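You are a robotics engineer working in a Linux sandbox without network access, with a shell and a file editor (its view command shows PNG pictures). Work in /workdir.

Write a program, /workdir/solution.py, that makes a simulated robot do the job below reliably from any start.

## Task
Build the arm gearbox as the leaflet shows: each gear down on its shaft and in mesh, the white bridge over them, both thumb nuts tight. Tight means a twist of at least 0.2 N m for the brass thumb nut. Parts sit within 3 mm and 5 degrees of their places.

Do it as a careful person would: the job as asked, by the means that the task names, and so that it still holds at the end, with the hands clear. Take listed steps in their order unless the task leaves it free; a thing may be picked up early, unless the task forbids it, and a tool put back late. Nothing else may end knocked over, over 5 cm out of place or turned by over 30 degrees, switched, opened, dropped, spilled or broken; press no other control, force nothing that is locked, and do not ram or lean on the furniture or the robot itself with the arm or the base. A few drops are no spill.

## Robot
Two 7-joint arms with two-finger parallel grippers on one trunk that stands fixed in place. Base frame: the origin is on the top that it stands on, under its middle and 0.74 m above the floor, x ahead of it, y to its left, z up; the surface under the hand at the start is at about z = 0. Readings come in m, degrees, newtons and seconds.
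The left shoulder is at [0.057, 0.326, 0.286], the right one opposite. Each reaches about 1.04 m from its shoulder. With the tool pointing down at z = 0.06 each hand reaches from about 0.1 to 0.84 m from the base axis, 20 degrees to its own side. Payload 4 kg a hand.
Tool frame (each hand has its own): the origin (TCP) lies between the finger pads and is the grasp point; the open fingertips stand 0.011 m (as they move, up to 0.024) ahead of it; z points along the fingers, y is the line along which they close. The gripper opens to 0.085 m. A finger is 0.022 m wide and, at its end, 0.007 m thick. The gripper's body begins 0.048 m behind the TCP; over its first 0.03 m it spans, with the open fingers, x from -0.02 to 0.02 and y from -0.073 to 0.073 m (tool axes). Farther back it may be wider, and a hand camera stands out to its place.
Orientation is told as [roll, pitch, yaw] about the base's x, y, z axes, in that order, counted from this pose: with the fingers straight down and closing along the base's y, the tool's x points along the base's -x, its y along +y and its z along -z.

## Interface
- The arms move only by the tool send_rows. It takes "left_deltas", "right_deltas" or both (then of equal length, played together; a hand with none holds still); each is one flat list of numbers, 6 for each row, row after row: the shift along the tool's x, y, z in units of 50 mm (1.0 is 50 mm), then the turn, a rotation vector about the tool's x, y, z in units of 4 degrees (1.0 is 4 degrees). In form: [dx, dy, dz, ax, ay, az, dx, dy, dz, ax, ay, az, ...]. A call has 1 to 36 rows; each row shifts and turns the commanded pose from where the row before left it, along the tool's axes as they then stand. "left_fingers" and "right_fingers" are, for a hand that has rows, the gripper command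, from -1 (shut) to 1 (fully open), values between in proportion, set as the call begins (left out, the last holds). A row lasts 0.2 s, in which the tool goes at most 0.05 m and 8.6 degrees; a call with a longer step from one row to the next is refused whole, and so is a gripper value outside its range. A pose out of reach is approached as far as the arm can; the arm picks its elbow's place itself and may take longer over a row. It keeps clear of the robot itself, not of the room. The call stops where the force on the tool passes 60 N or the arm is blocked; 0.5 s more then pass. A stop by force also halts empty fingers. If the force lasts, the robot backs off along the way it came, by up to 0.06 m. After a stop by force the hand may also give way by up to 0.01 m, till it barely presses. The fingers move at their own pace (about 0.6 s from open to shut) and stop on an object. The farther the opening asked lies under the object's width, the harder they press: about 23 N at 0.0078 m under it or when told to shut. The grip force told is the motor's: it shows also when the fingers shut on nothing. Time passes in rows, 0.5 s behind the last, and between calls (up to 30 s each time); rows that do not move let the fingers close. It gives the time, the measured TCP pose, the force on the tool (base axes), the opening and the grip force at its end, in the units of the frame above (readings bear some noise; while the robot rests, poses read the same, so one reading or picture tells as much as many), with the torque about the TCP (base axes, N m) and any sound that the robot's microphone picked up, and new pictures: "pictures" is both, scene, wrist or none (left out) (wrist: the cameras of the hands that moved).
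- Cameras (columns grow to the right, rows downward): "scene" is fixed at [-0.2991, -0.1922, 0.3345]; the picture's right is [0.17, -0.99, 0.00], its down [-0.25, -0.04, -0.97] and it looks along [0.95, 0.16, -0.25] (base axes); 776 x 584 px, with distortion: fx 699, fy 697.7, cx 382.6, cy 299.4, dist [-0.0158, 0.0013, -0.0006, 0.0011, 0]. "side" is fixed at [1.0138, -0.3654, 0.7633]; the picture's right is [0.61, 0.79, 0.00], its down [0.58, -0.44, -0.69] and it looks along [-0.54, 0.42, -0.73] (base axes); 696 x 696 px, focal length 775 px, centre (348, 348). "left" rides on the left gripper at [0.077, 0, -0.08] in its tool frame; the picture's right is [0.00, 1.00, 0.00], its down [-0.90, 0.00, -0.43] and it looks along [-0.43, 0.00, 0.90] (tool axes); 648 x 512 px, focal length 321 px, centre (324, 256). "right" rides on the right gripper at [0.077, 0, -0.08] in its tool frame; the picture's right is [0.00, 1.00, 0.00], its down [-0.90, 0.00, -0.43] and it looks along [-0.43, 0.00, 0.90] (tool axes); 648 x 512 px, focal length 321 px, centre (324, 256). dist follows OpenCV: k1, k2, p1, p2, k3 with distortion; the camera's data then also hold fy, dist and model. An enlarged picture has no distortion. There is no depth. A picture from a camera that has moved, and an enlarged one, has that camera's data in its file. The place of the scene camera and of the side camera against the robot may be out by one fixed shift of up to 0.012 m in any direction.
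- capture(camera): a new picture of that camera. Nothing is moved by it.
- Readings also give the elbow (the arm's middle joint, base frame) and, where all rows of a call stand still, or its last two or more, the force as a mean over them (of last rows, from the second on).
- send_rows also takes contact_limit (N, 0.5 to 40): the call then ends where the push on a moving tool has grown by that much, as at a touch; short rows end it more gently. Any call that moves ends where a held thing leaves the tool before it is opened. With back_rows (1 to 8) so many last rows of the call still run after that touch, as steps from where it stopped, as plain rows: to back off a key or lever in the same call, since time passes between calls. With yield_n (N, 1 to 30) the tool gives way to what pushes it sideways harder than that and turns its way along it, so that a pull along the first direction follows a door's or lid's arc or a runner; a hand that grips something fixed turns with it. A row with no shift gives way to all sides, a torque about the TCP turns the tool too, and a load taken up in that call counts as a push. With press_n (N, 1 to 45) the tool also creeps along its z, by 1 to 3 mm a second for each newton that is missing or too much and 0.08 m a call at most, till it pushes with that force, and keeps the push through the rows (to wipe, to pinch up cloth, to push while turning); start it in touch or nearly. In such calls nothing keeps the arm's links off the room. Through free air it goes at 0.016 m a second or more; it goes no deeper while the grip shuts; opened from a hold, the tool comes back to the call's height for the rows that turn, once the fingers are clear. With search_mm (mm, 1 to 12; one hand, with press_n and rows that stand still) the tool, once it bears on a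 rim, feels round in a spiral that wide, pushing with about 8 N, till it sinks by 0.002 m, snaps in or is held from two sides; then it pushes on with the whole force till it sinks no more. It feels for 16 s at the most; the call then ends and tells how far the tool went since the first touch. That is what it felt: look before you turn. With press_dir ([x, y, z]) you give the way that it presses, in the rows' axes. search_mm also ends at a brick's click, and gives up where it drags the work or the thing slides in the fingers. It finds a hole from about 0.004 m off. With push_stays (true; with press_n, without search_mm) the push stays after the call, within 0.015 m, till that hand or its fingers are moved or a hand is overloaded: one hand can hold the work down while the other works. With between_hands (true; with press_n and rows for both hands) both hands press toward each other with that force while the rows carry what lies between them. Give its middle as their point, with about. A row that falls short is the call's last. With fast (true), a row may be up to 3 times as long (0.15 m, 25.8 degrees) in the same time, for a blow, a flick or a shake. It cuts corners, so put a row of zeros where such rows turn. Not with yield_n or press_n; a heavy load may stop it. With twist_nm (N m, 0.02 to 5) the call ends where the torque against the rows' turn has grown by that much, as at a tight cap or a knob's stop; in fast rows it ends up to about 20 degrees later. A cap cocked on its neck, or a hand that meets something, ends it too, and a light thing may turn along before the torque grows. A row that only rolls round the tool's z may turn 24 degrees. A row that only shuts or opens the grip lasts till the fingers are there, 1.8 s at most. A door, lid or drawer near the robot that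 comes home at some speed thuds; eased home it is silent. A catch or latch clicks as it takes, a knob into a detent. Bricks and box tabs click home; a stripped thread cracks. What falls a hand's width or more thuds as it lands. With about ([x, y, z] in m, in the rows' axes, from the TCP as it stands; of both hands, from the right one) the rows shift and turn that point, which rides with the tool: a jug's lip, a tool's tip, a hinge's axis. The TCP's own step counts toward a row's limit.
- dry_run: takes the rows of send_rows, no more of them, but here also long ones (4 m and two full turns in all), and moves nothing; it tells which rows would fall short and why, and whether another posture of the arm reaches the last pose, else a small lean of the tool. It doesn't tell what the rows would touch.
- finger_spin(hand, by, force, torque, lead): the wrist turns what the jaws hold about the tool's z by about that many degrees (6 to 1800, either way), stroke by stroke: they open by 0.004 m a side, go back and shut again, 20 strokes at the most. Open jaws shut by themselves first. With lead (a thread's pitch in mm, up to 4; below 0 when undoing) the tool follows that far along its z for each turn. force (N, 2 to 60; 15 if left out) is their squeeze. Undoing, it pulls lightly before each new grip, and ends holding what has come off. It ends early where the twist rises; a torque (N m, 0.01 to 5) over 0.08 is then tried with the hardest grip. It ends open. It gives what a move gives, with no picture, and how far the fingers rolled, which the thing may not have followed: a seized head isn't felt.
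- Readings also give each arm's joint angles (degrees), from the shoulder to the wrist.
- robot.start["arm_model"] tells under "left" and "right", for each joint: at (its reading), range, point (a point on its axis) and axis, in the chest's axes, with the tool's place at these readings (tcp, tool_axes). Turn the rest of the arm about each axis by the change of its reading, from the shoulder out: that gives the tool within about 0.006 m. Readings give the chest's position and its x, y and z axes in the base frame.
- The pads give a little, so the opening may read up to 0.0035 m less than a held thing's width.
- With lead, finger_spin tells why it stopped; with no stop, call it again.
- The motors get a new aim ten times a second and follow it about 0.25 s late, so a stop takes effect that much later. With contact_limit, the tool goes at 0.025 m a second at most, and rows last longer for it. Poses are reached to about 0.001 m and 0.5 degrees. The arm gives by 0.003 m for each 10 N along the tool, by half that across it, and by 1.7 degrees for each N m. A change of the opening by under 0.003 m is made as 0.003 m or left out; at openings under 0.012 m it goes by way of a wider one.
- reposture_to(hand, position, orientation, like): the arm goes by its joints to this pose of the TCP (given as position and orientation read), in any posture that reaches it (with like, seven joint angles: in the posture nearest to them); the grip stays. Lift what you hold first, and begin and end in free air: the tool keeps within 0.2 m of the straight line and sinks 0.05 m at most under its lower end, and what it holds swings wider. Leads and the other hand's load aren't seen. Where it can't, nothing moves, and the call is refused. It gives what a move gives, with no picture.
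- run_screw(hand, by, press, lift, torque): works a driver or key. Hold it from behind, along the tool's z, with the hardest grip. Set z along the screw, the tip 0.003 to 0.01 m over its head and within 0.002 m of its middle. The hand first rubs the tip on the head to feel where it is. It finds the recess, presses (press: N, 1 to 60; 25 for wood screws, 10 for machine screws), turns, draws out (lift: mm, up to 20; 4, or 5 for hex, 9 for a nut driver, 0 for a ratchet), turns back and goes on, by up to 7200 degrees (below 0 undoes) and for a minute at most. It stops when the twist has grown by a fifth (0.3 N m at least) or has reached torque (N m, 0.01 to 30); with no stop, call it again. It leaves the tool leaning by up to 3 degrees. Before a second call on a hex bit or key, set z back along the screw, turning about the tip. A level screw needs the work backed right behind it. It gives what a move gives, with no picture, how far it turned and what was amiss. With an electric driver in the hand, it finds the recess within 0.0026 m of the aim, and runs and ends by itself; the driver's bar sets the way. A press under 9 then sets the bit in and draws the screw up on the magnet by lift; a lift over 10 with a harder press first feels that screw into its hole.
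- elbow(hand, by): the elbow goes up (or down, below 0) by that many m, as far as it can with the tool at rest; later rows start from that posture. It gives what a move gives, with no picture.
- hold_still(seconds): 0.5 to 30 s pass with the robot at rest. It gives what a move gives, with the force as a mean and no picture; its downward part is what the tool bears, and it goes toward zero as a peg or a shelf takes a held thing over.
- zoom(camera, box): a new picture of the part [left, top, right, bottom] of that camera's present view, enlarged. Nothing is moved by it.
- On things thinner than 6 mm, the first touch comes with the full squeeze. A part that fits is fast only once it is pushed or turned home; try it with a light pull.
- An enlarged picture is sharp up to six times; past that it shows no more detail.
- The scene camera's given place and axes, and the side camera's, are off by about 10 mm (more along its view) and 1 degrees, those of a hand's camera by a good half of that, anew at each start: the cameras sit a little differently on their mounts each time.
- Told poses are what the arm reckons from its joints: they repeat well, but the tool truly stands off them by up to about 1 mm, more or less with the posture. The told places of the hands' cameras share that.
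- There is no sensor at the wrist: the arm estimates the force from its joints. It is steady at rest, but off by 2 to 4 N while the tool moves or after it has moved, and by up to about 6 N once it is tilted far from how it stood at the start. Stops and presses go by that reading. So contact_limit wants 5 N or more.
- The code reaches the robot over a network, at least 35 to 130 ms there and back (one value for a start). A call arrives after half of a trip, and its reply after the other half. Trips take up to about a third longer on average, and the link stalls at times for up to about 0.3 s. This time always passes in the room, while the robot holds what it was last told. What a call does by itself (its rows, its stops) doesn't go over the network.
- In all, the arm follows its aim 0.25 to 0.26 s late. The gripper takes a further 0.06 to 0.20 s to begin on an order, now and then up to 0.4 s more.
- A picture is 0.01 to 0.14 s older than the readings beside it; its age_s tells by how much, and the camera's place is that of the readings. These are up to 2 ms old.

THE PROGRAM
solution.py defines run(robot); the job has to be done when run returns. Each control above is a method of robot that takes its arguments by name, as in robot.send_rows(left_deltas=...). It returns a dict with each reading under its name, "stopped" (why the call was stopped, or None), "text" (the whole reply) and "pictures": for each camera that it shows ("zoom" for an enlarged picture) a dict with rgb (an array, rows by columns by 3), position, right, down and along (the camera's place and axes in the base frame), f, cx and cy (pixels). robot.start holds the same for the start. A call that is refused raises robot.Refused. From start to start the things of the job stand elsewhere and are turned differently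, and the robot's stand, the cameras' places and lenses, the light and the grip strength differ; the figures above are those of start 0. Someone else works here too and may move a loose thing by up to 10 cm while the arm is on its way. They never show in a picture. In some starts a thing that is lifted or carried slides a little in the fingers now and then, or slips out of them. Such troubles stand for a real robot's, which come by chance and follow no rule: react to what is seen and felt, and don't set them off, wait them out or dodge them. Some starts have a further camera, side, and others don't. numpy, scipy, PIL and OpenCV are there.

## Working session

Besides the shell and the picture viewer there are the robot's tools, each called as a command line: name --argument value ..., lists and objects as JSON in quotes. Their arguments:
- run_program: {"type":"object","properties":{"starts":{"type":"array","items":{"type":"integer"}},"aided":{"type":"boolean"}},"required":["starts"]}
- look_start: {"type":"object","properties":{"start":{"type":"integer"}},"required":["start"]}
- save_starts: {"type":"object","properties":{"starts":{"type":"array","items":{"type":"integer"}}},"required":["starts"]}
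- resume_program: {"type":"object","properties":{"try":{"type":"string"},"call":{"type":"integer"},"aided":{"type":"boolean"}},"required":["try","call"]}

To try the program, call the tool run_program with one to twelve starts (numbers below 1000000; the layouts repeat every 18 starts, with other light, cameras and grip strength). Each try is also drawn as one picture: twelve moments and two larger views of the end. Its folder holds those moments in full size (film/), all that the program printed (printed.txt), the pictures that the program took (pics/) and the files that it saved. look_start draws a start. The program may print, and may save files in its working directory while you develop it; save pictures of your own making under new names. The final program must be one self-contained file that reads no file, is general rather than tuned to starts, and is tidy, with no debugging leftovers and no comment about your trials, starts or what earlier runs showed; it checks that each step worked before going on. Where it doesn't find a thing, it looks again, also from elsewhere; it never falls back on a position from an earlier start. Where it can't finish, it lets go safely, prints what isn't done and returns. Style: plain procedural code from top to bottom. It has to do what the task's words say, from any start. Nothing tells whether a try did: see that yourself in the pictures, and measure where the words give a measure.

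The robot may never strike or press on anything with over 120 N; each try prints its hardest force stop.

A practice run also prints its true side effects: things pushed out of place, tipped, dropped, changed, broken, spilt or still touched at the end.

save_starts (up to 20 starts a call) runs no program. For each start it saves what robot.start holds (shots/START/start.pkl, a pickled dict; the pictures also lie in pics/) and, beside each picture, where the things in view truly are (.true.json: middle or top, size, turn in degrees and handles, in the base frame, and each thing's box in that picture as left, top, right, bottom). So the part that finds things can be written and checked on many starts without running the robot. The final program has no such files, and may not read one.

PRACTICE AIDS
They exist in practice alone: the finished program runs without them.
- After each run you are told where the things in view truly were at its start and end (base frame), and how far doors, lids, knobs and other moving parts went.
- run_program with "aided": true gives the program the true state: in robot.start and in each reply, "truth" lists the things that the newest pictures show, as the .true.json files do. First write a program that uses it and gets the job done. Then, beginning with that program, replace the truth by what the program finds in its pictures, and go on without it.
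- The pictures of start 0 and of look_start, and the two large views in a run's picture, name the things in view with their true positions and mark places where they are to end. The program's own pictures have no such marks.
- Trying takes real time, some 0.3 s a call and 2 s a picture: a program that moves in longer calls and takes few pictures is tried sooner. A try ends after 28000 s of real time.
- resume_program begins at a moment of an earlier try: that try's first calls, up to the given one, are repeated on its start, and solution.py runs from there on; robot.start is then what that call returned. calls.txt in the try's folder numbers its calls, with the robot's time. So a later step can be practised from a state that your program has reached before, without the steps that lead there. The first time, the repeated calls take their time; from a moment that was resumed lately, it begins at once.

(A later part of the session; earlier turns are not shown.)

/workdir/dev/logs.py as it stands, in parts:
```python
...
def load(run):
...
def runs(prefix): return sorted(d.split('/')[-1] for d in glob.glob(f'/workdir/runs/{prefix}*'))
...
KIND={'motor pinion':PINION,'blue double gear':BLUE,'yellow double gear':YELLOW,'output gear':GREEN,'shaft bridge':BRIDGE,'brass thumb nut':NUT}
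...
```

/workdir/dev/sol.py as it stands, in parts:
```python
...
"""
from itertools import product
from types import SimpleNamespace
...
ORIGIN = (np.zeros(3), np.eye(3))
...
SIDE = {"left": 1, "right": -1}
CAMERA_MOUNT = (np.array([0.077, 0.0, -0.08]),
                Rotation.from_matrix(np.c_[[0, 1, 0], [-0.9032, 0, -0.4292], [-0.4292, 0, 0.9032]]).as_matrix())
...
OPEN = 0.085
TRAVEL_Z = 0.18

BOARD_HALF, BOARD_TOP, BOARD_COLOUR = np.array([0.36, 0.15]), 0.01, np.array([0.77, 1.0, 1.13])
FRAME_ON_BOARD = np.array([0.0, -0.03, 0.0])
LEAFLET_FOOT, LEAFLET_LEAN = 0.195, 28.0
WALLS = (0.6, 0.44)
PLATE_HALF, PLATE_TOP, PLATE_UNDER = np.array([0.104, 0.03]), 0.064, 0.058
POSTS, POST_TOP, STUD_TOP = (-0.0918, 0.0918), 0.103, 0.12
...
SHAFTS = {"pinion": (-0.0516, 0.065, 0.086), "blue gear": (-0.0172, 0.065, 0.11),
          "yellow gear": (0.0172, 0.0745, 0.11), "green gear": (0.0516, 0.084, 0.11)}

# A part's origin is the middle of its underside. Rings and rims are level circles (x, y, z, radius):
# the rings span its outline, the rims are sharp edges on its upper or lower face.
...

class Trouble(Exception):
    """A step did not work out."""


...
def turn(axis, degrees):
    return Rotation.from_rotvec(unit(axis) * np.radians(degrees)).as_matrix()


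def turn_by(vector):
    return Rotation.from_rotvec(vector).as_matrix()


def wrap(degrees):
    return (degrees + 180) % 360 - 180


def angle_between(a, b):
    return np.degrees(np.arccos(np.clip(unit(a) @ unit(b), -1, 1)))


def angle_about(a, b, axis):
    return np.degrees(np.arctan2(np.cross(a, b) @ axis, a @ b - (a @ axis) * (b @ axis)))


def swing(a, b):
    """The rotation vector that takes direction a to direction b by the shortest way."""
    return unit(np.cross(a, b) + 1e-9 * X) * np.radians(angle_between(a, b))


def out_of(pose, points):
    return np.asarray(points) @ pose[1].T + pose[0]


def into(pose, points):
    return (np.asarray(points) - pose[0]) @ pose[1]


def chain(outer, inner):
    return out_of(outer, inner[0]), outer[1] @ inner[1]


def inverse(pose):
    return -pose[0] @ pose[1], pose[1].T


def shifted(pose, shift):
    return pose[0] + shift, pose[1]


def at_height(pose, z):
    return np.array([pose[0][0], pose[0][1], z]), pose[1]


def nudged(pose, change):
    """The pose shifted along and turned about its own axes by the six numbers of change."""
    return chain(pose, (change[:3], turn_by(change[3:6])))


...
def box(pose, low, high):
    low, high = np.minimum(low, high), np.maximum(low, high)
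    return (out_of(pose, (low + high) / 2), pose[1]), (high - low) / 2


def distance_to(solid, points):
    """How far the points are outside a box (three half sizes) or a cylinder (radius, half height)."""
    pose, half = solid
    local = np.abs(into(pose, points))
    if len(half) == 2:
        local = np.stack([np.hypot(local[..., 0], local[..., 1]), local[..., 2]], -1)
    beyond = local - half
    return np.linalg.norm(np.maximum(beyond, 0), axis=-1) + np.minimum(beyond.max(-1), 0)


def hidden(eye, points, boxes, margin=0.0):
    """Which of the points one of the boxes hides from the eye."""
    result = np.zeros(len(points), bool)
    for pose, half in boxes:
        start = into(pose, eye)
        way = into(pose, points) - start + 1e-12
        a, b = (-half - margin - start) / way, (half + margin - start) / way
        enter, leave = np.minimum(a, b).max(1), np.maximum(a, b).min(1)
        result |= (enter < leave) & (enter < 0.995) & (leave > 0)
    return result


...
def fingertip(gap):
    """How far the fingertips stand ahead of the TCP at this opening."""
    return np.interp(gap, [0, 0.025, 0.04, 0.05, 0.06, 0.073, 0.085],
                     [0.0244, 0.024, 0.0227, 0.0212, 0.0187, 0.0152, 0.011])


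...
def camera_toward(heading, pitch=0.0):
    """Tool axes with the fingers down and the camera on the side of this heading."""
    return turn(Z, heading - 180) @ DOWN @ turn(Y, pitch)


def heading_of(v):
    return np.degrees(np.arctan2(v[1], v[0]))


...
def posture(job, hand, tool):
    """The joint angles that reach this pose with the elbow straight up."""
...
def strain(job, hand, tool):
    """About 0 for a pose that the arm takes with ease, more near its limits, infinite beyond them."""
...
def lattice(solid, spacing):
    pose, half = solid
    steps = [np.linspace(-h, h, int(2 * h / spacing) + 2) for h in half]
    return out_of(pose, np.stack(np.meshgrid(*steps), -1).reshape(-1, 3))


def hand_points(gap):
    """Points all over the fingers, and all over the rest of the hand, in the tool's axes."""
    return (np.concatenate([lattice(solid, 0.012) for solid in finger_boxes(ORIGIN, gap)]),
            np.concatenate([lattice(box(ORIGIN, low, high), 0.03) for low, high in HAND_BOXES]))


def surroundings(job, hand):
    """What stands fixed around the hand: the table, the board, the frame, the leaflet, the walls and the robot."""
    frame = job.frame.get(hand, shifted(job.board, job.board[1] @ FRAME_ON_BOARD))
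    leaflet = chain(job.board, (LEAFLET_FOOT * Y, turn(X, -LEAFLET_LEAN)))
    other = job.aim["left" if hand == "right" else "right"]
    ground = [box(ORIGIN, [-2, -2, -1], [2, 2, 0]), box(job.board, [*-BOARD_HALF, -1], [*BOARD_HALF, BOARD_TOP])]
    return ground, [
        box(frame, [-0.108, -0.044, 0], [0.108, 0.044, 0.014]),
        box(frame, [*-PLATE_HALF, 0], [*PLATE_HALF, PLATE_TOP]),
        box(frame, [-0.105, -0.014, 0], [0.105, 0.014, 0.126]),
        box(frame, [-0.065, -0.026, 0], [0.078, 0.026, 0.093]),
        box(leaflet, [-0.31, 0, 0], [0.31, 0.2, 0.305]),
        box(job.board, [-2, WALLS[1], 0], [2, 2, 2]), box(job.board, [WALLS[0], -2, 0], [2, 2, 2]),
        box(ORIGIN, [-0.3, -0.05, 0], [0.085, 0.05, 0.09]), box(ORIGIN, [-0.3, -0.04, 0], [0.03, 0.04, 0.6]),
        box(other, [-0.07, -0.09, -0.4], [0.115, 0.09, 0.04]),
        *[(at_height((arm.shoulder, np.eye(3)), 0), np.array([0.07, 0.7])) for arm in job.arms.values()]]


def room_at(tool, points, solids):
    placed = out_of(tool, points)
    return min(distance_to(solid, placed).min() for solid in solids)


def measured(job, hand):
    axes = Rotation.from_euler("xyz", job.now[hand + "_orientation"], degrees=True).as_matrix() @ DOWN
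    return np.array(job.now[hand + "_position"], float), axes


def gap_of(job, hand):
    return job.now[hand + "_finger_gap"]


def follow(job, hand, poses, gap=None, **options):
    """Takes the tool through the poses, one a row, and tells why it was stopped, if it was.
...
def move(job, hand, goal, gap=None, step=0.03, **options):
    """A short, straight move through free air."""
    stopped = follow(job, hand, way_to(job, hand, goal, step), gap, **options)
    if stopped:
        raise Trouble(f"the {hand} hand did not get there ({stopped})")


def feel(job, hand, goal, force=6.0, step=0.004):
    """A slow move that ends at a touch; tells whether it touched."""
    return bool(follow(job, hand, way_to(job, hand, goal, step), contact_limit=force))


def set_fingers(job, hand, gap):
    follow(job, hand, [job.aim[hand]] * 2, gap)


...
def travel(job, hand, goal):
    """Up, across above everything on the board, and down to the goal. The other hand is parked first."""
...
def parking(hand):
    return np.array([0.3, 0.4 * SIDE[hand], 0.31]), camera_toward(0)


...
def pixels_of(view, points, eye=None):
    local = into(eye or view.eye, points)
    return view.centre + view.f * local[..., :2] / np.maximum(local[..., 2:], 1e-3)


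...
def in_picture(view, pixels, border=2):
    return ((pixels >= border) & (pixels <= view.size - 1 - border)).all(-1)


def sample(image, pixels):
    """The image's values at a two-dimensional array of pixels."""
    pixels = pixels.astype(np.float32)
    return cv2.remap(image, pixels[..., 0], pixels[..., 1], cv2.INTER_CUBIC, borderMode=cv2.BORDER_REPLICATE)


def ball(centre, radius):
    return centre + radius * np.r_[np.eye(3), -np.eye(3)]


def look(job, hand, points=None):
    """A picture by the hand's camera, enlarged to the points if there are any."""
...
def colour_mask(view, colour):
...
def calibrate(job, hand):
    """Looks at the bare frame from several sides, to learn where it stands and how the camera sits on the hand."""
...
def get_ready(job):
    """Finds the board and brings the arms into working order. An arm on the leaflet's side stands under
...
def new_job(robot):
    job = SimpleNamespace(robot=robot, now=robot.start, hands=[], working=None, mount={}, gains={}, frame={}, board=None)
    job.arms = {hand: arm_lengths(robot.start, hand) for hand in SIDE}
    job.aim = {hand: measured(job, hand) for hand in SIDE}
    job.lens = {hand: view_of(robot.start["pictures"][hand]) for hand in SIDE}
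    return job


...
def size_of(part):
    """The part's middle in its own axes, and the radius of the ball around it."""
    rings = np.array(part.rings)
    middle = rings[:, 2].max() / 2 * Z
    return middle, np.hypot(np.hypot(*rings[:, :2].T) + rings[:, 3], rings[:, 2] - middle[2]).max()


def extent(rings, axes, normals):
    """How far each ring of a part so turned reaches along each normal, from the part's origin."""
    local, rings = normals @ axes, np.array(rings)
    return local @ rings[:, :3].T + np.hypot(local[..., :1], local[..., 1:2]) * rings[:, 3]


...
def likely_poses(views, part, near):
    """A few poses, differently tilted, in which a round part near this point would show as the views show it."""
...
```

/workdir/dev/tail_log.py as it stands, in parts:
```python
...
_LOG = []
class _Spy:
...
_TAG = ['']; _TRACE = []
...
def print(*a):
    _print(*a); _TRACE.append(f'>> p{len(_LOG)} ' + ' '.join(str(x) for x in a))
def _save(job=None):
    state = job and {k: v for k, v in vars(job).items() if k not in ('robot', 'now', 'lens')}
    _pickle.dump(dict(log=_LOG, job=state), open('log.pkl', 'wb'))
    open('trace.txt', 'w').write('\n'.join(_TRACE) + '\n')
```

```bash
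cd /workdir && python3 - <<'EOF'
a=open('src/a_base.py').read()
i=a.index("# A part's origin");j=a.index("class Trouble")
a=a[:i]+'''# A part's origin is the middle of its underside. Rings and rims are level circles (x, y, z, radius): the rings span
# its outline, the rims are sharp edges on its upper or lower face. Holds are (height, width), the best one first.
BORE = [(0, 0, 0.018, 0.00314), (0, 0, 0, 0.00314)]
WHEEL = [(0, 0, 0.0006, 0.0254), (0, 0, 0.0069, 0.0257), (0, 0, 0.018, 0.011)]
PINION = SimpleNamespace(name="pinion", colour="orange", holds=[(0.0135, 0.015), (0.004, 0.023)],
                         rims=[*BORE, (0, 0, 0.018, 0.00755)],
                         rings=[(0, 0, 0.0004, 0.0112), (0, 0, 0.0067, 0.0116), (0, 0, 0.018, 0.0075)])
BLUE, YELLOW, GREEN = (SimpleNamespace(name=colour + " gear", colour=colour, holds=[(0.0135, 0.023), (0.004, 0.051)],
                                       rims=BORE, rings=WHEEL) for colour in ("blue", "yellow", "green"))
BRIDGE = SimpleNamespace(name="bridge", colour="white", holds=[(0.0025, 0.024)],
                         rims=[(s * x, 0, 0.009, 0.00325) for x in (0.0172, 0.0516, 0.0918) for s in (-1, 1)],
                         rings=[(x, y, z, 0) for x in (-0.103, 0.103) for y in (-0.012, 0.012) for z in (0, 0.009)])
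NUT = SimpleNamespace(name="thumb nut", colour="yellow", holds=[(0.009, 0.0267)],
                      rims=[(0, 0, 0.014, 0.0033), (0, 0, 0.014, 0.0128), (0, 0, 0, 0.0033), (0, 0, 0.004, 0.0128)],
                      rings=[(0, 0, 0, 0.006), (0, 0, 0.0046, 0.01325), (0, 0, 0.0132, 0.01325)])


'''+a[j:]
i=a.index("def surroundings");j=a.index("def measured")
a=a[:i]+'''def room_at(tool, points, solids):
    placed = out_of(tool, points)
    return min(distance_to(solid, placed).min() for solid in solids)


'''+a[j:]
a=a.replace('''def distance_to(solid''','''def cylinder(pose, x, radius, low, high):
    return (out_of(pose, [x, 0, (low + high) / 2]), pose[1]), np.array([radius, (high - low) / 2])


def distance_to(solid''')
a=a.replace('''def hidden(eye, points, boxes, margin=0.0):
    """Which of the points one of the boxes hides from the eye."""
    result = np.zeros(len(points), bool)
    for pose, half in boxes:
        start = into(pose, eye)
''','''def hidden(eye, points, solids, margin=0.0):
    """Which of the points the box around one of the solids hides from the eye."""
    result = np.zeros(len(points), bool)
    for pose, half in solids:
        start, half = into(pose, eye), half[[0, -2, -1]]
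''')
open('src/a_base.py','w').write(a)
EOF
cat > src/d_find.py <<'EOF'
# ---------------------------------------------------------------- finding the parts

def leaflet_solid(job):
    return box(chain(job.board, (LEAFLET_FOOT * Y, turn(X, -LEAFLET_LEAN))), [-0.31, 0, 0], [0.31, 0.2, 0.305])


def frame_solids(frame):
    return [box(frame, [-0.108, -0.044, 0], [0.108, 0.044, 0.014]),
            box(frame, [*-PLATE_HALF, 0], [*PLATE_HALF, PLATE_TOP]),
            *[cylinder(frame, x, 0.008, 0, STUD_TOP) for x in POSTS],
            *[cylinder(frame, x, 0.005, 0, tip) for x, _, tip in SHAFTS.values()]]


def part_solid(part, pose, margin=0.0):
    rings = np.array(part.rings)
    if part is BRIDGE:
        return box(pose, rings[0, :3] - margin, rings[-1, :3] + margin)
    return cylinder(pose, 0, rings[:, 3].max() + margin, -margin, rings[-1, 2] + margin)


def ground(job, hand):
    board = shifted(job.frame[hand], -job.frame[hand][1] @ FRAME_ON_BOARD)
    return [box(board, [-2, -2, -1], [2, 2, 0]), box(board, [*-BOARD_HALF, -1], [*BOARD_HALF, BOARD_TOP])]


def obstacles(job, hand):
    """What stands around the hand: the frame, the parts, the bridge's rests, the leaflet, the walls, the robot."""
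    other = job.aim["left" if hand == "right" else "right"]
    return [*frame_solids(job.frame[hand]), leaflet_solid(job),
            *[part_solid(part, pose, -0.002) for part, pose in job.built],
            *[part_solid(part, pose, 0.002) for part, pose in job.loose],
            *[box(job.board, [x - 0.006, 0.047, 0], [x + 0.006, 0.093, 0.02]) for x in RESTS],
            box(job.board, [WALLS[0], -2, 0], [2, 2, 2]), box(job.board, [-2, WALLS[1], 0], [2, 2, 2]),
            box(ORIGIN, [-0.3, -0.05, 0], [0.085, 0.05, 0.09]), box(ORIGIN, [-0.3, -0.04, 0], [0.03, 0.04, 0.6]),
            box(other, [-0.07, -0.09, -0.4], [0.115, 0.09, 0.04]),
            *[cylinder((arm.shoulder, np.eye(3)), 0, 0.07, -0.3, 0.4) for arm in job.arms.values()]]


def sightings(job, view):
    """The loose parts that a wide view shows, each with a rough pose. They are sought in a plan of the table."""
    cell = 0.001
    corner = np.array([-0.5, -0.34, BOARD_TOP + 0.01])
    grid = out_of(job.board, corner + cell * np.stack(np.meshgrid(np.arange(1050), np.arange(680), [0]), -1)[:, :, 0])
    pixels = pixels_of(view, grid)
    plan, shown = SimpleNamespace(rgb=sample(view.rgb, pixels)), in_picture(view, pixels)
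    found = []
    for parts in ([PINION], [BLUE], [GREEN], [YELLOW, NUT], [BRIDGE]):
        screens = [leaflet_solid(job), *view.screens]
        screens += [part_solid(part, pose) for part, pose in job.built if part.colour == parts[0].colour]
        screens += frame_solids(job.frame[job.hands[0]]) if parts[0] is BRIDGE else []
        mask = colour_mask(plan, parts[0].colour) & shown
        mask[mask] = ~hidden(view.eye[0], grid[mask], screens, 0.003)
        outlines = cv2.findContours(mask.astype(np.uint8), cv2.RETR_EXTERNAL, cv2.CHAIN_APPROX_SIMPLE)[0]
        filled = cv2.drawContours(np.zeros(mask.shape, np.uint8), outlines, -1, 1, -1)
        if parts[0] is BRIDGE:
            filled = cv2.morphologyEx(filled, cv2.MORPH_OPEN, np.ones((7, 7), np.uint8))
            for outline in cv2.findContours(filled, cv2.RETR_EXTERNAL, cv2.CHAIN_APPROX_SIMPLE)[0]:
                (x, y), sides, yaw = cv2.minAreaRect(outline)
                if 0.017 < cell * min(sides) < 0.045 and 0.12 < cell * max(sides) < 0.28:
                    yaw = wrap(2 * (yaw + 90 * (sides[1] > sides[0]))) / 2
                    found.append((BRIDGE, (grid[int(y), int(x)], job.board[1] @ turn(Z, yaw))))
            continue
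        for part in parts:
            radius = part.rings[1][3] / cell
            while True:
                _, depth, _, (x, y) = cv2.minMaxLoc(cv2.distanceTransform(filled, cv2.DIST_L2, 5))
                if depth < (0.68 if part is YELLOW else 0.45) * radius:
                    break
                cv2.circle(filled, (x, y), int(max(1.2 * radius, 1.4 * depth)), 0, -1)
                if depth < 1.5 * radius:
                    found.append((part, (grid[y, x] - size_of(part)[0], np.eye(3))))
    return found


def look_around(job, hand):
    """Takes a wide view and brings the list of loose parts up to date."""
    view = look(job, hand)
    found = sightings(job, view)
    screens = view.screens + frame_solids(job.frame[hand])

    def outdated(part, pose):
        points = ball(pose[0], 0.015)
        return (in_picture(view, pixels_of(view, points)).all() and not hidden(view.eye[0], points, screens).any()
                or any(part is other and (part is not NUT or np.linalg.norm(pose[0] - place[0]) < 0.025)
                       for other, place in found))

    job.loose = [(part, pose) for part, pose in job.loose if not outdated(part, pose)] + found


def viewpoints(job, target, height, spread, aside):
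    """The hand, and two poses of its tool some way apart, from which the target is seen most easily."""
    points, best = np.concatenate(hand_points(OPEN)), (np.inf, None, None)
    for hand in job.hands:
        solids, frame = obstacles(job, hand), frame_solids(job.frame[hand])
        outward = heading_of(target - job.arms[hand].shoulder)
        for heading, pitch, ahead, offset in product(range(-120, 121, 30), (0, -14, 14), (0.02, 0.07, 0.12),
                                                     (0, -spread, spread)):
            axes = camera_toward(outward + heading, pitch)
            over = target - axes[:, 2] * (height - target[2]) / -axes[2, 2]
            tools = [at_height((over - axes @ [ahead, offset + y, 0], axes), height) for y in (-spread, spread)]
            cost = (sum(strain(job, hand, tool) for tool in tools) + abs(pitch) / 40 + 5 * ahead + 3 * abs(offset)
                    + abs(heading - aside) / 100 + (hand != job.working) / 2 - 3 * SIDE[hand] * target[1])
            if cost < best[0]:
                cost += sum(hidden(out_of(tool, CAMERA_MOUNT[0]), ball(target, 0.025)[[0, 1, 3, 4]], frame).sum()
                            for tool in tools)
            if cost < best[0] and all(room_at(tool, points, solids) > 0.025 for tool in tools):
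                best = (cost, hand, sorted(tools, key=lambda tool: np.linalg.norm(tool[0] - job.aim[hand][0])))
    if best[1] is None:
        raise Trouble("no hand can look there")
    return best[1:]


def survey(job, places, aside=0):
    for x, y in places:
        hand, tools = viewpoints(job, out_of(job.board, [x, y, 0.03]), 0.3, 0, aside)
        travel(job, hand, tools[0])
        look_around(job, hand)


def nearest_loose(job, part, point):
    poses = [pose for other, pose in job.loose if other is part]
    return min(poses, key=lambda pose: np.linalg.norm(pose[0] - point), default=None)


def forget(job, part, point):
    pose = nearest_loose(job, part, point)
    job.loose = [entry for entry in job.loose if entry[1] is not pose]


def look_at(job, hand, part, pose, margin=0.014):
    corners = lattice(box(pose, *np.outer([-1, 1], part_solid(part, pose, margin)[1][[0, -2, -1]])), 1)
    return look(job, hand, corners + pose[1] @ size_of(part)[0])


def laid_flat(job, hand, pose):
    """The pose made level, and set on the board or the table, if it is nearly so."""
    if angle_between(pose[1][:, 2], Z) > 3:
        return pose
    height = into(job.frame[hand], pose[0])[2]
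    drop = min((height - level for level in (0, BOARD_TOP, 2 * BOARD_TOP)), key=abs)
    return pose[0] - drop * (abs(drop) < 0.004) * Z, turn_by(swing(pose[1][:, 2], Z)) @ pose[1]


def find(job, part, near):
    """Looks for the part, first where it was last seen, and gives the hand that saw it and its pose."""
    for aside in (0, 60, -60, 120, -120):
        if nearest_loose(job, part, near) is None:
            survey(job, [(x, y) for x in (0.22, 0, -0.22) for y in ((0,) if abs(aside) < 90 else (0.1, -0.12))], aside)
        rough = nearest_loose(job, part, near)
        if rough is None:
            continue
        hand, tools = viewpoints(job, rough[0] + 0.01 * Z, TRAVEL_Z, 0.07, aside)
        travel(job, hand, tools[0])
        look_around(job, hand)
        seen = nearest_loose(job, part, rough[0])
        if seen is None or np.linalg.norm(seen[0] - rough[0]) > 0.05:
            continue
        views = [look_at(job, hand, part, seen)]
        travel(job, hand, tools[1])
        views.append(look_at(job, hand, part, seen))
        guesses = [seen] if part is BRIDGE else likely_poses(views, part, out_of(seen, size_of(part)[0]))
        fits = [fit_part(views, part, guess, [0.01, 0.01, 0.01, 0.3, 0.3, 0.3]) for guess in guesses]
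        pose, score = max(fits, key=lambda fit: fit[1], default=(None, 0))
        if score > 0.6:
            forget(job, part, seen[0])
            print(f"{part.name} at {pose[0].round(4)}, tilted {angle_between(pose[1][:, 2], Z):.0f} ({score:.2f})")
            return hand, laid_flat(job, hand, pose)
        look_around(job, hand)
    raise Trouble(f"the {part.name} is not to be seen")


EOF
cat > src/e_grasp.py <<'EOF'
# ---------------------------------------------------------------- picking up and setting down

def hold_lean(held):
    """By how much a held part leans against the fingers' direction."""
    return angle_between(held[1][:, 2], -Z)


def lean_limit(part):
    """How much a part may lean in the fingers and still be fitted."""
    return 4 if part is NUT else 35 if part is BRIDGE else 14


def backed(tool, distance):
    return shifted(tool, -distance * tool[1][:, 2])


def approach(tool):
    """The poses on the way to a grasp: one at the height of travel and one just short of it."""
    high = backed(tool, 0.1)
    return at_height(high, max(high[0][2], TRAVEL_Z)), backed(tool, 0.04)


def ways_to_hold(job, part, pose):
    """Every way to take the part, the easiest first, as (cost, hand, the tool with its tips at the hold, hold)."""
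    options = []
    axes = pose[1] if part is BRIDGE else turn(Z, heading_of(pose[1][:, 2] + 1e-6 * job.board[1][:, 0])) @ turn(
        Y, angle_between(pose[1][:, 2], Z))
    spins, offsets = ((0, 180), (0, -0.034, 0.034, -0.07, 0.07)) if part is BRIDGE else (range(0, 360, 15), (0,))
    pitches = [0, 180] + [s * pitch for pitch in (6, 12, 18, 24, *range(30, 171, 10)) for s in (-1, 1)]
    for hand, hold, spin, offset, pitch in product(job.hands, part.holds, spins, offsets, pitches):
        tool_axes = axes @ camera_toward(spin, pitch)
        by_hub = len(part.holds) > 1 and hold is part.holds[0]
        if tool_axes[2, 2] > -0.45 or abs(tool_axes[2, 1]) > 0.45 or (by_hub or part is BRIDGE) and abs(pitch) > 30:
            continue
        tool = backed((out_of(pose, [offset, 0, hold[0]]), tool_axes), fingertip(hold[1]))
        cost = (max(strain(job, hand, tool), strain(job, hand, approach(tool)[0])) + abs(pitch) / 40
                + angle_between(tool_axes[:, 2], -Z) / 100 + 15 * abs(offset) + (hand != job.working) / 2)
        if hold is not part.holds[0] or abs(pitch) > lean_limit(part):
            cost += 3 + abs(pitch - np.clip(pitch, *SET_DOWN_PITCH)) / 20
        if cost < np.inf:
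            options.append((cost, hand, tool, hold))
    return sorted(options, key=lambda option: option[0])


def plan_grasp(job, part, pose):
    """The best way to take the part that touches nothing else: the hand, the tool's pose, the width, the opening."""
    solids = {hand: obstacles(job, hand) for hand in job.hands}
    best = (np.inf,)
    for cost, hand, tool, hold in ways_to_hold(job, part, pose):
        if cost > best[0]:
            break
        floor = ground(job, hand)
        if len(part.holds) > 1 and hold is part.holds[0]:
            floor.append(cylinder(pose, 0, 0.03, 0, 0.008))
        for depth, spare in product((0.0055, 0.0045, 0.003, 0.0015, 0), (0.02, 0.01)):
            deep = backed(tool, -depth)
            fingers, body = hand_points(hold[1] + spare)
            fingers = np.r_[fingers, hand_points(hold[1])[0]]
            total = cost + 200 * (0.0055 - depth) + 30 * (0.02 - spare)
            if total > best[0] or room_at(deep, fingers, floor) < 0.0009 or room_at(deep, body, floor) < 0.008:
                continue
            room = min(min(room_at(t, fingers, solids[hand]), room_at(t, body, solids[hand]) - 0.005)
                       for t in (deep, *approach(deep)))
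            total += 200 * max(0, 0.01 - room)
            if room > 0.001 and total < best[0]:
                best = (total, hand, deep, hold[1], hold[1] + spare)
    if best[0] == np.inf:
        raise Trouble(f"no hand can take the {part.name} where it lies")
    return best[1:]


def holding(job, hand):
    return job.now[hand + "_grip_force"] > 8 and gap_of(job, hand) > 0.006


def grasp(job, part, pose):
    """Takes hold of the part where it lies. From here on job.held tells how it sits in the fingers."""
    hand, tool, width, opening = plan_grasp(job, part, pose)
    high, close = approach(tool)
    travel(job, hand, high)
    move(job, hand, close, opening)
    if part is not BRIDGE:
        pose = (pose[0], pose[1] @ turn(Z, angle_about(pose[1][:, 1], tool[1][:, 1], pose[1][:, 2])))
    held = chain(inverse(tool), pose)
    doubt = [0.004, 0.004, 0.0001, 0.001, 0.001, 0.03 if part is BRIDGE else 0.0001]
    now, score = fit_part([look_at(job, hand, part, pose)], part, pose, doubt)
    print(f"{part.name} before the fingers: off by {(1000 * (now[0] - pose[0])).round(1)} mm ({score:.2f})")
    if score < 0.6 or np.linalg.norm(now[0] - pose[0]) > 0.006:
        raise Trouble(f"the {part.name} has moved")
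    tool = chain(now, inverse(held))
    if feel(job, hand, tool) and into(tool, job.aim[hand][0])[2] < -0.003:
        raise Trouble(f"the fingers met something on the way to the {part.name}")
    set_fingers(job, hand, 0)
    if not holding(job, hand) or abs(gap_of(job, hand) - width) > 0.005:
        set_fingers(job, hand, opening)
        raise Trouble(f"the fingers missed the {part.name}")
    job.part, job.held = part, held
    return hand


def lift(job, hand):
    raised = shifted(job.aim[hand], 0.025 * Z)
    move(job, hand, raised, step=0.013)
    move(job, hand, approach(raised)[0])


def check_hold(job, hand):
    """Looks how the part sits in the fingers now, for it may have slid."""
    guess = chain(measured(job, hand), job.held)
    view = look_at(job, hand, job.part, guess, 0.008)
    doubt = [0.004, 0.0003, 0.004, 0.01, 0.1, 0.01 if job.part is BRIDGE else 0.0001]
    pose, score = fit_part([view], job.part, chain(view.tool, job.held), doubt)
    held = chain(inverse(view.tool), pose)
    print(f"{job.part.name} in the fingers: slid {(1000 * (held[0] - job.held[0])).round(1)} mm,",
          f"turned {Rotation.from_matrix(held[1] @ job.held[1].T).as_rotvec(degrees=True).round(1)} ({score:.2f})")
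    if score < 0.5 or not holding(job, hand):
        raise Trouble(f"the {job.part.name} does not sit in the fingers as it should")
    job.held = held


def plan_set_down(job, hand):
    """The tool's pose that stands the held part on a free place of the board, as nearly upright as can be."""
    part, held = job.part, job.held
    solids, floor = obstacles(job, hand), ground(job, hand)
    fingers, body = hand_points(gap_of(job, hand) + 0.012)
    shape = lattice(box(held, [-1, -1, 0] * part_solid(part, held)[1][[0, -2, -1]],
                        [1, 1, 2] * part_solid(part, held)[1][[0, -2, -1]]), 0.012)
    places = out_of(job.board, [[x, y, BOARD_TOP] for x in np.arange(-0.3, 0.31, 0.03) for y in np.arange(-0.1, 0.11, 0.025)])
    room = np.min([distance_to(solid, places + 0.01 * Z) for solid in solids], 0)
    costs = 40 * np.maximum(0, 0.075 - room) + np.linalg.norm(places - job.aim[hand][0], axis=1)
    costs += [min(strain(job, other, (place + 0.03 * Z, camera_toward(heading_of(place - job.arms[other].shoulder))))
                  for other in job.hands) for place in places]
    upright = angle_about(-held[1][:, 2], Z, Y)
    best = (np.inf, None)
    for i in np.argsort(costs)[:25]:
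        for heading, pitch in product(range(0, 360, 30), np.clip(upright, *SET_DOWN_PITCH) * np.linspace(1, 0, 7)):
            axes = camera_toward(heading, pitch)
            pose = chain((np.zeros(3), axes), held)
            lowest = pose[0][2] - extent(part.rings, pose[1], -Z).max()
            tool = at_height((places[i] - out_of(pose, size_of(part)[0]), axes), places[i][2] - lowest)
            tool = shifted(tool, max(0, -room_at(tool, fingers, floor)) * Z)
            cost = (costs[i] + abs(pitch - upright) / 12
                    + max(strain(job, hand, tool), strain(job, hand, approach(tool)[0])))
            if cost < best[0] and room_at(tool, body, floor) > 0.008 and all(
                    room_at(t, np.r_[fingers, body, shape], solids) > 0.01 for t in (tool, *approach(tool))):
                best = (cost, tool)
    if best[1] is None:
        raise Trouble(f"there is no free place for the {part.name}")
    return best[1]


def let_go(job, hand):
    set_fingers(job, hand, gap_of(job, hand) + 0.012)
    job.part = None
    move(job, hand, backed(job.aim[hand], 0.04), step=0.014)


def set_down(job, hand):
    tool, part = plan_set_down(job, hand), job.part
    travel(job, hand, approach(tool)[0])
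    move(job, hand, shifted(tool, 0.02 * Z))
    feel(job, hand, shifted(tool, -0.002 * Z), step=0.002)
    job.loose.append((part, chain(job.aim[hand], job.held)))
    let_go(job, hand)


EOF
cat > src/f_build.py <<'EOF'
# ---------------------------------------------------------------- building

def seat_of(job, hand, step):
    return chain(job.frame[hand], (np.array([step.x, 0, step.height]), np.eye(3)))


def over_seat(job, hand, step, pose):
    """Where a part at this pose is against its seat, in the frame's axes."""
    return into(seat_of(job, hand, step), pose[0])


def held_over_seat(job, hand, step):
    return over_seat(job, hand, step, chain(measured(job, hand), job.held))


def tool_for(job, hand, step, height):
    """The tool's pose that holds the part upright at this height over its seat, the fingers across the frame."""
    tools = [chain(chain(seat_of(job, hand, step), (height * Z, turn(Z, spin))), inverse(job.held)) for spin in (0, 180)]
    twist = posture(job, hand, job.aim[hand])[6]
    return min(tools, key=lambda tool: strain(job, hand, tool) + abs(posture(job, hand, tool)[6] - twist) / 60)


def carry(job, hand, step):
    """Brings the held part to just over the tip of its shaft or stud."""
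    tip = step.tip - step.height
    travel(job, hand, tool_for(job, hand, step, tip + 0.04))
    check_hold(job, hand)
    move(job, hand, tool_for(job, hand, step, tip + 0.005), step=0.012)


def slip_on(job, hand, step):
    """Lowers the part on to its shaft, feeling for the hole if it lands on the tip."""
    tip = step.tip - step.height
    feel(job, hand, tool_for(job, hand, step, -0.002), step=0.002)
    print(f"{step.part.name} lowered: {(1000 * held_over_seat(job, hand, step)).round(1)} mm")
    if held_over_seat(job, hand, step)[2] > tip - 0.003 and step.part is not NUT:
        follow(job, hand, [job.aim[hand]] * 2, press_n=8, search_mm=3)
        print(f"{step.part.name} searched: {(1000 * held_over_seat(job, hand, step)).round(1)} mm")


def mesh(job, hand, step):
    """Turns a gear to and fro under a light push until its teeth drop between its neighbour's."""
    for degrees in (10, -20, 30, -40):
        if held_over_seat(job, hand, step)[2] < 0.0015:
            return
        pose = chain(job.aim[hand], job.held)
        turns = [chain(nudged(pose, [0, 0, 0, 0, 0, a]), inverse(job.held)) for a in np.linspace(0, np.radians(degrees), 8)]
        follow(job, hand, turns, press_n=6)
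        print(f"{step.part.name} turned: {(1000 * held_over_seat(job, hand, step)).round(1)} mm")


def screw_on(job, hand, step):
    for _ in range(4):
        job.now = job.robot.finger_spin(hand=hand, by=1200, force=15, torque=0.35, lead=1.0)
        job.aim[hand] = measured(job, hand)
        print(f"{step.part.name} spun: {(1000 * held_over_seat(job, hand, step)).round(1)} mm", job.now["stopped"])
        if job.now["stopped"]:
            break


def inspect(job, hand, step):
    """How high the part stands over its seat, or None if it is not to be seen there."""
    seat = seat_of(job, hand, step)
    view = look_at(job, hand, step.part, seat)
    pose, score = fit_part([view], step.part, seat, [0.0003, 0.0003, 0.005, 0.01, 0.01, 0.003])
    print(f"{step.part.name} inspected: {(1000 * into(seat, pose[0])).round(1)} mm ({score:.2f})")


def build(job, step):
    part = step.part
    for _ in range(4):
        hand, pose = find(job, part, seat_of(job, job.hands[0], step)[0])
        try:
            hand = grasp(job, part, pose)
        except Trouble as t:
            print(t)
            continue
        lift(job, hand)
        if hold_lean(job.held) > lean_limit(part) or gap_of(job, hand) > part.holds[0][1] + 0.004:
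            set_down(job, hand)
            continue
        carry(job, hand, step)
        slip_on(job, hand, step)
        if part is NUT:
            screw_on(job, hand, step)
        elif part is not BRIDGE:
            mesh(job, hand, step)
        if part is not NUT and held_over_seat(job, hand, step)[2] > 0.005:
            raise Trouble("not down")
        let_go(job, hand)
        inspect(job, hand, step)
        job.built.append((part, seat_of(job, hand, step)))
        return


def steps():
    gears = [(part, *SHAFTS[part.name]) for part in (PINION, BLUE, YELLOW, GREEN)]
    rest = [(BRIDGE, 0, POST_TOP, STUD_TOP)] + [(NUT, x, POST_TOP + 0.009, STUD_TOP) for x in POSTS]
    return [SimpleNamespace(part=part, x=x, height=height, tip=tip) for part, x, height, tip in gears + rest]


def work(job):
    get_ready(job)
    for hand in job.hands:
        calibrate(job, hand)
    survey(job, [(0.2, 0), (-0.2, 0)])
    for step in steps():
        build(job, step)


def run(robot):
    work(new_job(robot))
EOF
python3 - <<'EOF'
a=open('/workdir/src/a_base.py').read()
a=a.replace("WALLS = (0.6, 0.44)","RESTS, WALLS = (0.162, 0.288), (0.6, 0.44)").replace("TRAVEL_Z = 0.18\n","TRAVEL_Z = 0.18\nSET_DOWN_PITCH = (-42, 60)\n")
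a=a.replace("def hand_points(gap):","@cache\ndef hand_points(gap):").replace("from itertools","from functools import cache\nfrom itertools")
open('/workdir/src/a_base.py','w').write(a)
b=open('/workdir/src/b_see.py').read()
b=b.replace("frame={}, board=None)","frame={},\n                          board=None, loose=[], built=[], part=None, held=None)")
open('/workdir/src/b_see.py','w').write(b)
EOF
cat > dev/run_full.py <<'EOF'
_run, _new_job, _JOB = run, new_job, [None]
def new_job(robot):
    _JOB[0] = _new_job(robot); return _JOB[0]
def _tagged(name):
    f = globals()[name]
    def g(*a, **k):
        old = _TAG[0]; _TAG[0] = name
        try: return f(*a, **k)
        finally: _TAG[0] = old
    globals()[name] = g
for _n in ('calibrate', 'look_around', 'find', 'grasp', 'check_hold', 'inspect'): _tagged(_n)
_fit_part = fit_part
def fit_part(views, part, guess, doubt, *a, **k):
    r = _fit_part(views, part, guess, doubt, *a, **k)
    _LOG[-1].setdefault('fits', []).append(dict(part=part.name, guess=guess, doubt=doubt, pose=r[0], score=r[1], views=len(views)))
    return r
def run(robot):
    try: _run(_Spy(robot))
    finally: _save(_JOB[0])
EOF
cat > mk.sh <<'EOF'
cd /workdir; cat src/*.py > dev/sol.py; cat src/*.py dev/tail_log.py dev/${1:-run_full}.py > solution.py; python3 -c "import solution"
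EOF
sh mk.sh; cd dev; cat > t_plan.py <<'EOF'
from logs import *
import time
np.set_printoptions(precision=3,suppress=True,linewidth=170)
print(camera_toward(0,30))
for r in runs('011'):
    job,L=load(r);job.loose=[];job.built=[]
    job.aim.update({h:parking(h) for h in job.hands})
    T={}
    for l in L:
        for t in l['truth']:
            if t['name'] in KIND: T[t['name'],round(t['centre'][0],2),round(t['centre'][1],2)]=t
    bad=[];err=[];t0=time.time();W=[l for l in L if l['pic']['f']<322 and l['tag']!='calib']
    for l in W:
        v=view(job,l);F=sightings(job,v)
        for p,pose in F:
            e=min(np.linalg.norm((pose[0]-t['centre'])[:2]) for t in T.values() if KIND[t['name']] is p)
            err.append(e)
            if e>0.008: bad.append((l['n'],p.name,round(float(e),3)))
        for t in T.values():
            P=ball(np.array(t['centre']),0.015)
            if in_picture(v,pixels_of(v,P)).all() and not hidden(v.eye[0],P,v.screens+frame_solids(job.frame[v.hand])).any() and not any(p is KIND[t['name']] and np.linalg.norm((pose[0]-t['centre'])[:2])<0.05 for p,pose in F): bad.append((l['n'],'MISS',t['name'][:6],round(angle_between(v.eye[0]-t['centre'],Z))))
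    print(r,len(err),bad,round((time.time()-t0)/len(W),1))
EOF
python3 t_plan.py
```

```text
[[ 0.866  0.     0.5  ]
 [ 0.    -1.     0.   ]
 [ 0.5    0.    -0.866]]
011_start0 29 [] 0.3
011_start14 25 [(69, 'blue gear', 0.009), (69, 'thumb nut', 0.013), (77, 'blue gear', 0.009), (94, 'thumb nut', 0.197)] 0.2
011_start16 29 [(41, 'thumb nut', 0.01), (45, 'MISS', 'blue d', 54), (69, 'pinion', 0.008), (69, 'MISS', 'brass ', 24), (85, 'green gear', 0.014), (85, 'thumb nut', 0.103)] 0.2
011_start17 33 [(44, 'MISS', 'shaft ', 61), (52, 'bridge', 0.038), (60, 'pinion', 0.015), (60, 'blue gear', 0.013), (68, 'pinion', 0.013), (68, 'blue gear', 0.015)] 0.2
011_start19 25 [(61, 'MISS', 'output', 42), (69, 'blue gear', 0.016), (77, 'bridge', 0.041), (85, 'thumb nut', 0.009), (85, 'bridge', 0.024), (93, 'bridge', 0.02)] 0.2
011_start30 30 [(38, 'pinion', 0.008), (42, 'MISS', 'blue d', 35), (61, 'pinion', 0.02), (61, 'blue gear', 0.009), (61, 'bridge', 0.406), (69, 'green gear', 0.009), (69, 'thumb nut', 0.011), (77, 'pinion', 0.015), (77, 'thumb nut', 0.008), (85, 'MISS', 'brass ', 54)] 0.2
011_start39 3 [(38, 'pinion', 0.013)] 0.2
011_start41 28 [(52, 'pinion', 0.016), (52, 'thumb nut', 0.159), (60, 'pinion', 0.017), (76, 'bridge', 0.011)] 0.2
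011_start47 30 [(52, 'blue gear', 0.01), (60, 'blue gear', 0.009), (76, 'bridge', 0.008)] 0.2
011_start60 32 [(38, 'pinion', 0.009), (38, 'thumb nut', 0.095), (52, 'bridge', 0.012), (60, 'bridge', 0.021), (76, 'blue gear', 0.018), (76, 'MISS', 'shaft ', 54), (84, 'pinion', 0.012)] 0.2
011_start8 25 [(38, 'blue gear', 0.009), (42, 'blue gear', 0.008), (86, 'pinion', 0.008), (86, 'blue gear', 0.018), (94, 'blue gear', 0.02)] 0.2
011_start9 35 [(38, 'thumb nut', 0.154), (44, 'blue gear', 0.015), (53, 'green gear', 0.008), (61, 'green gear', 0.01), (69, 'green gear', 0.013), (77, 'green gear', 0.011), (77, 'thumb nut', 0.013), (85, 'green gear', 0.017), (93, 'bridge', 0.038)] 0.3
```

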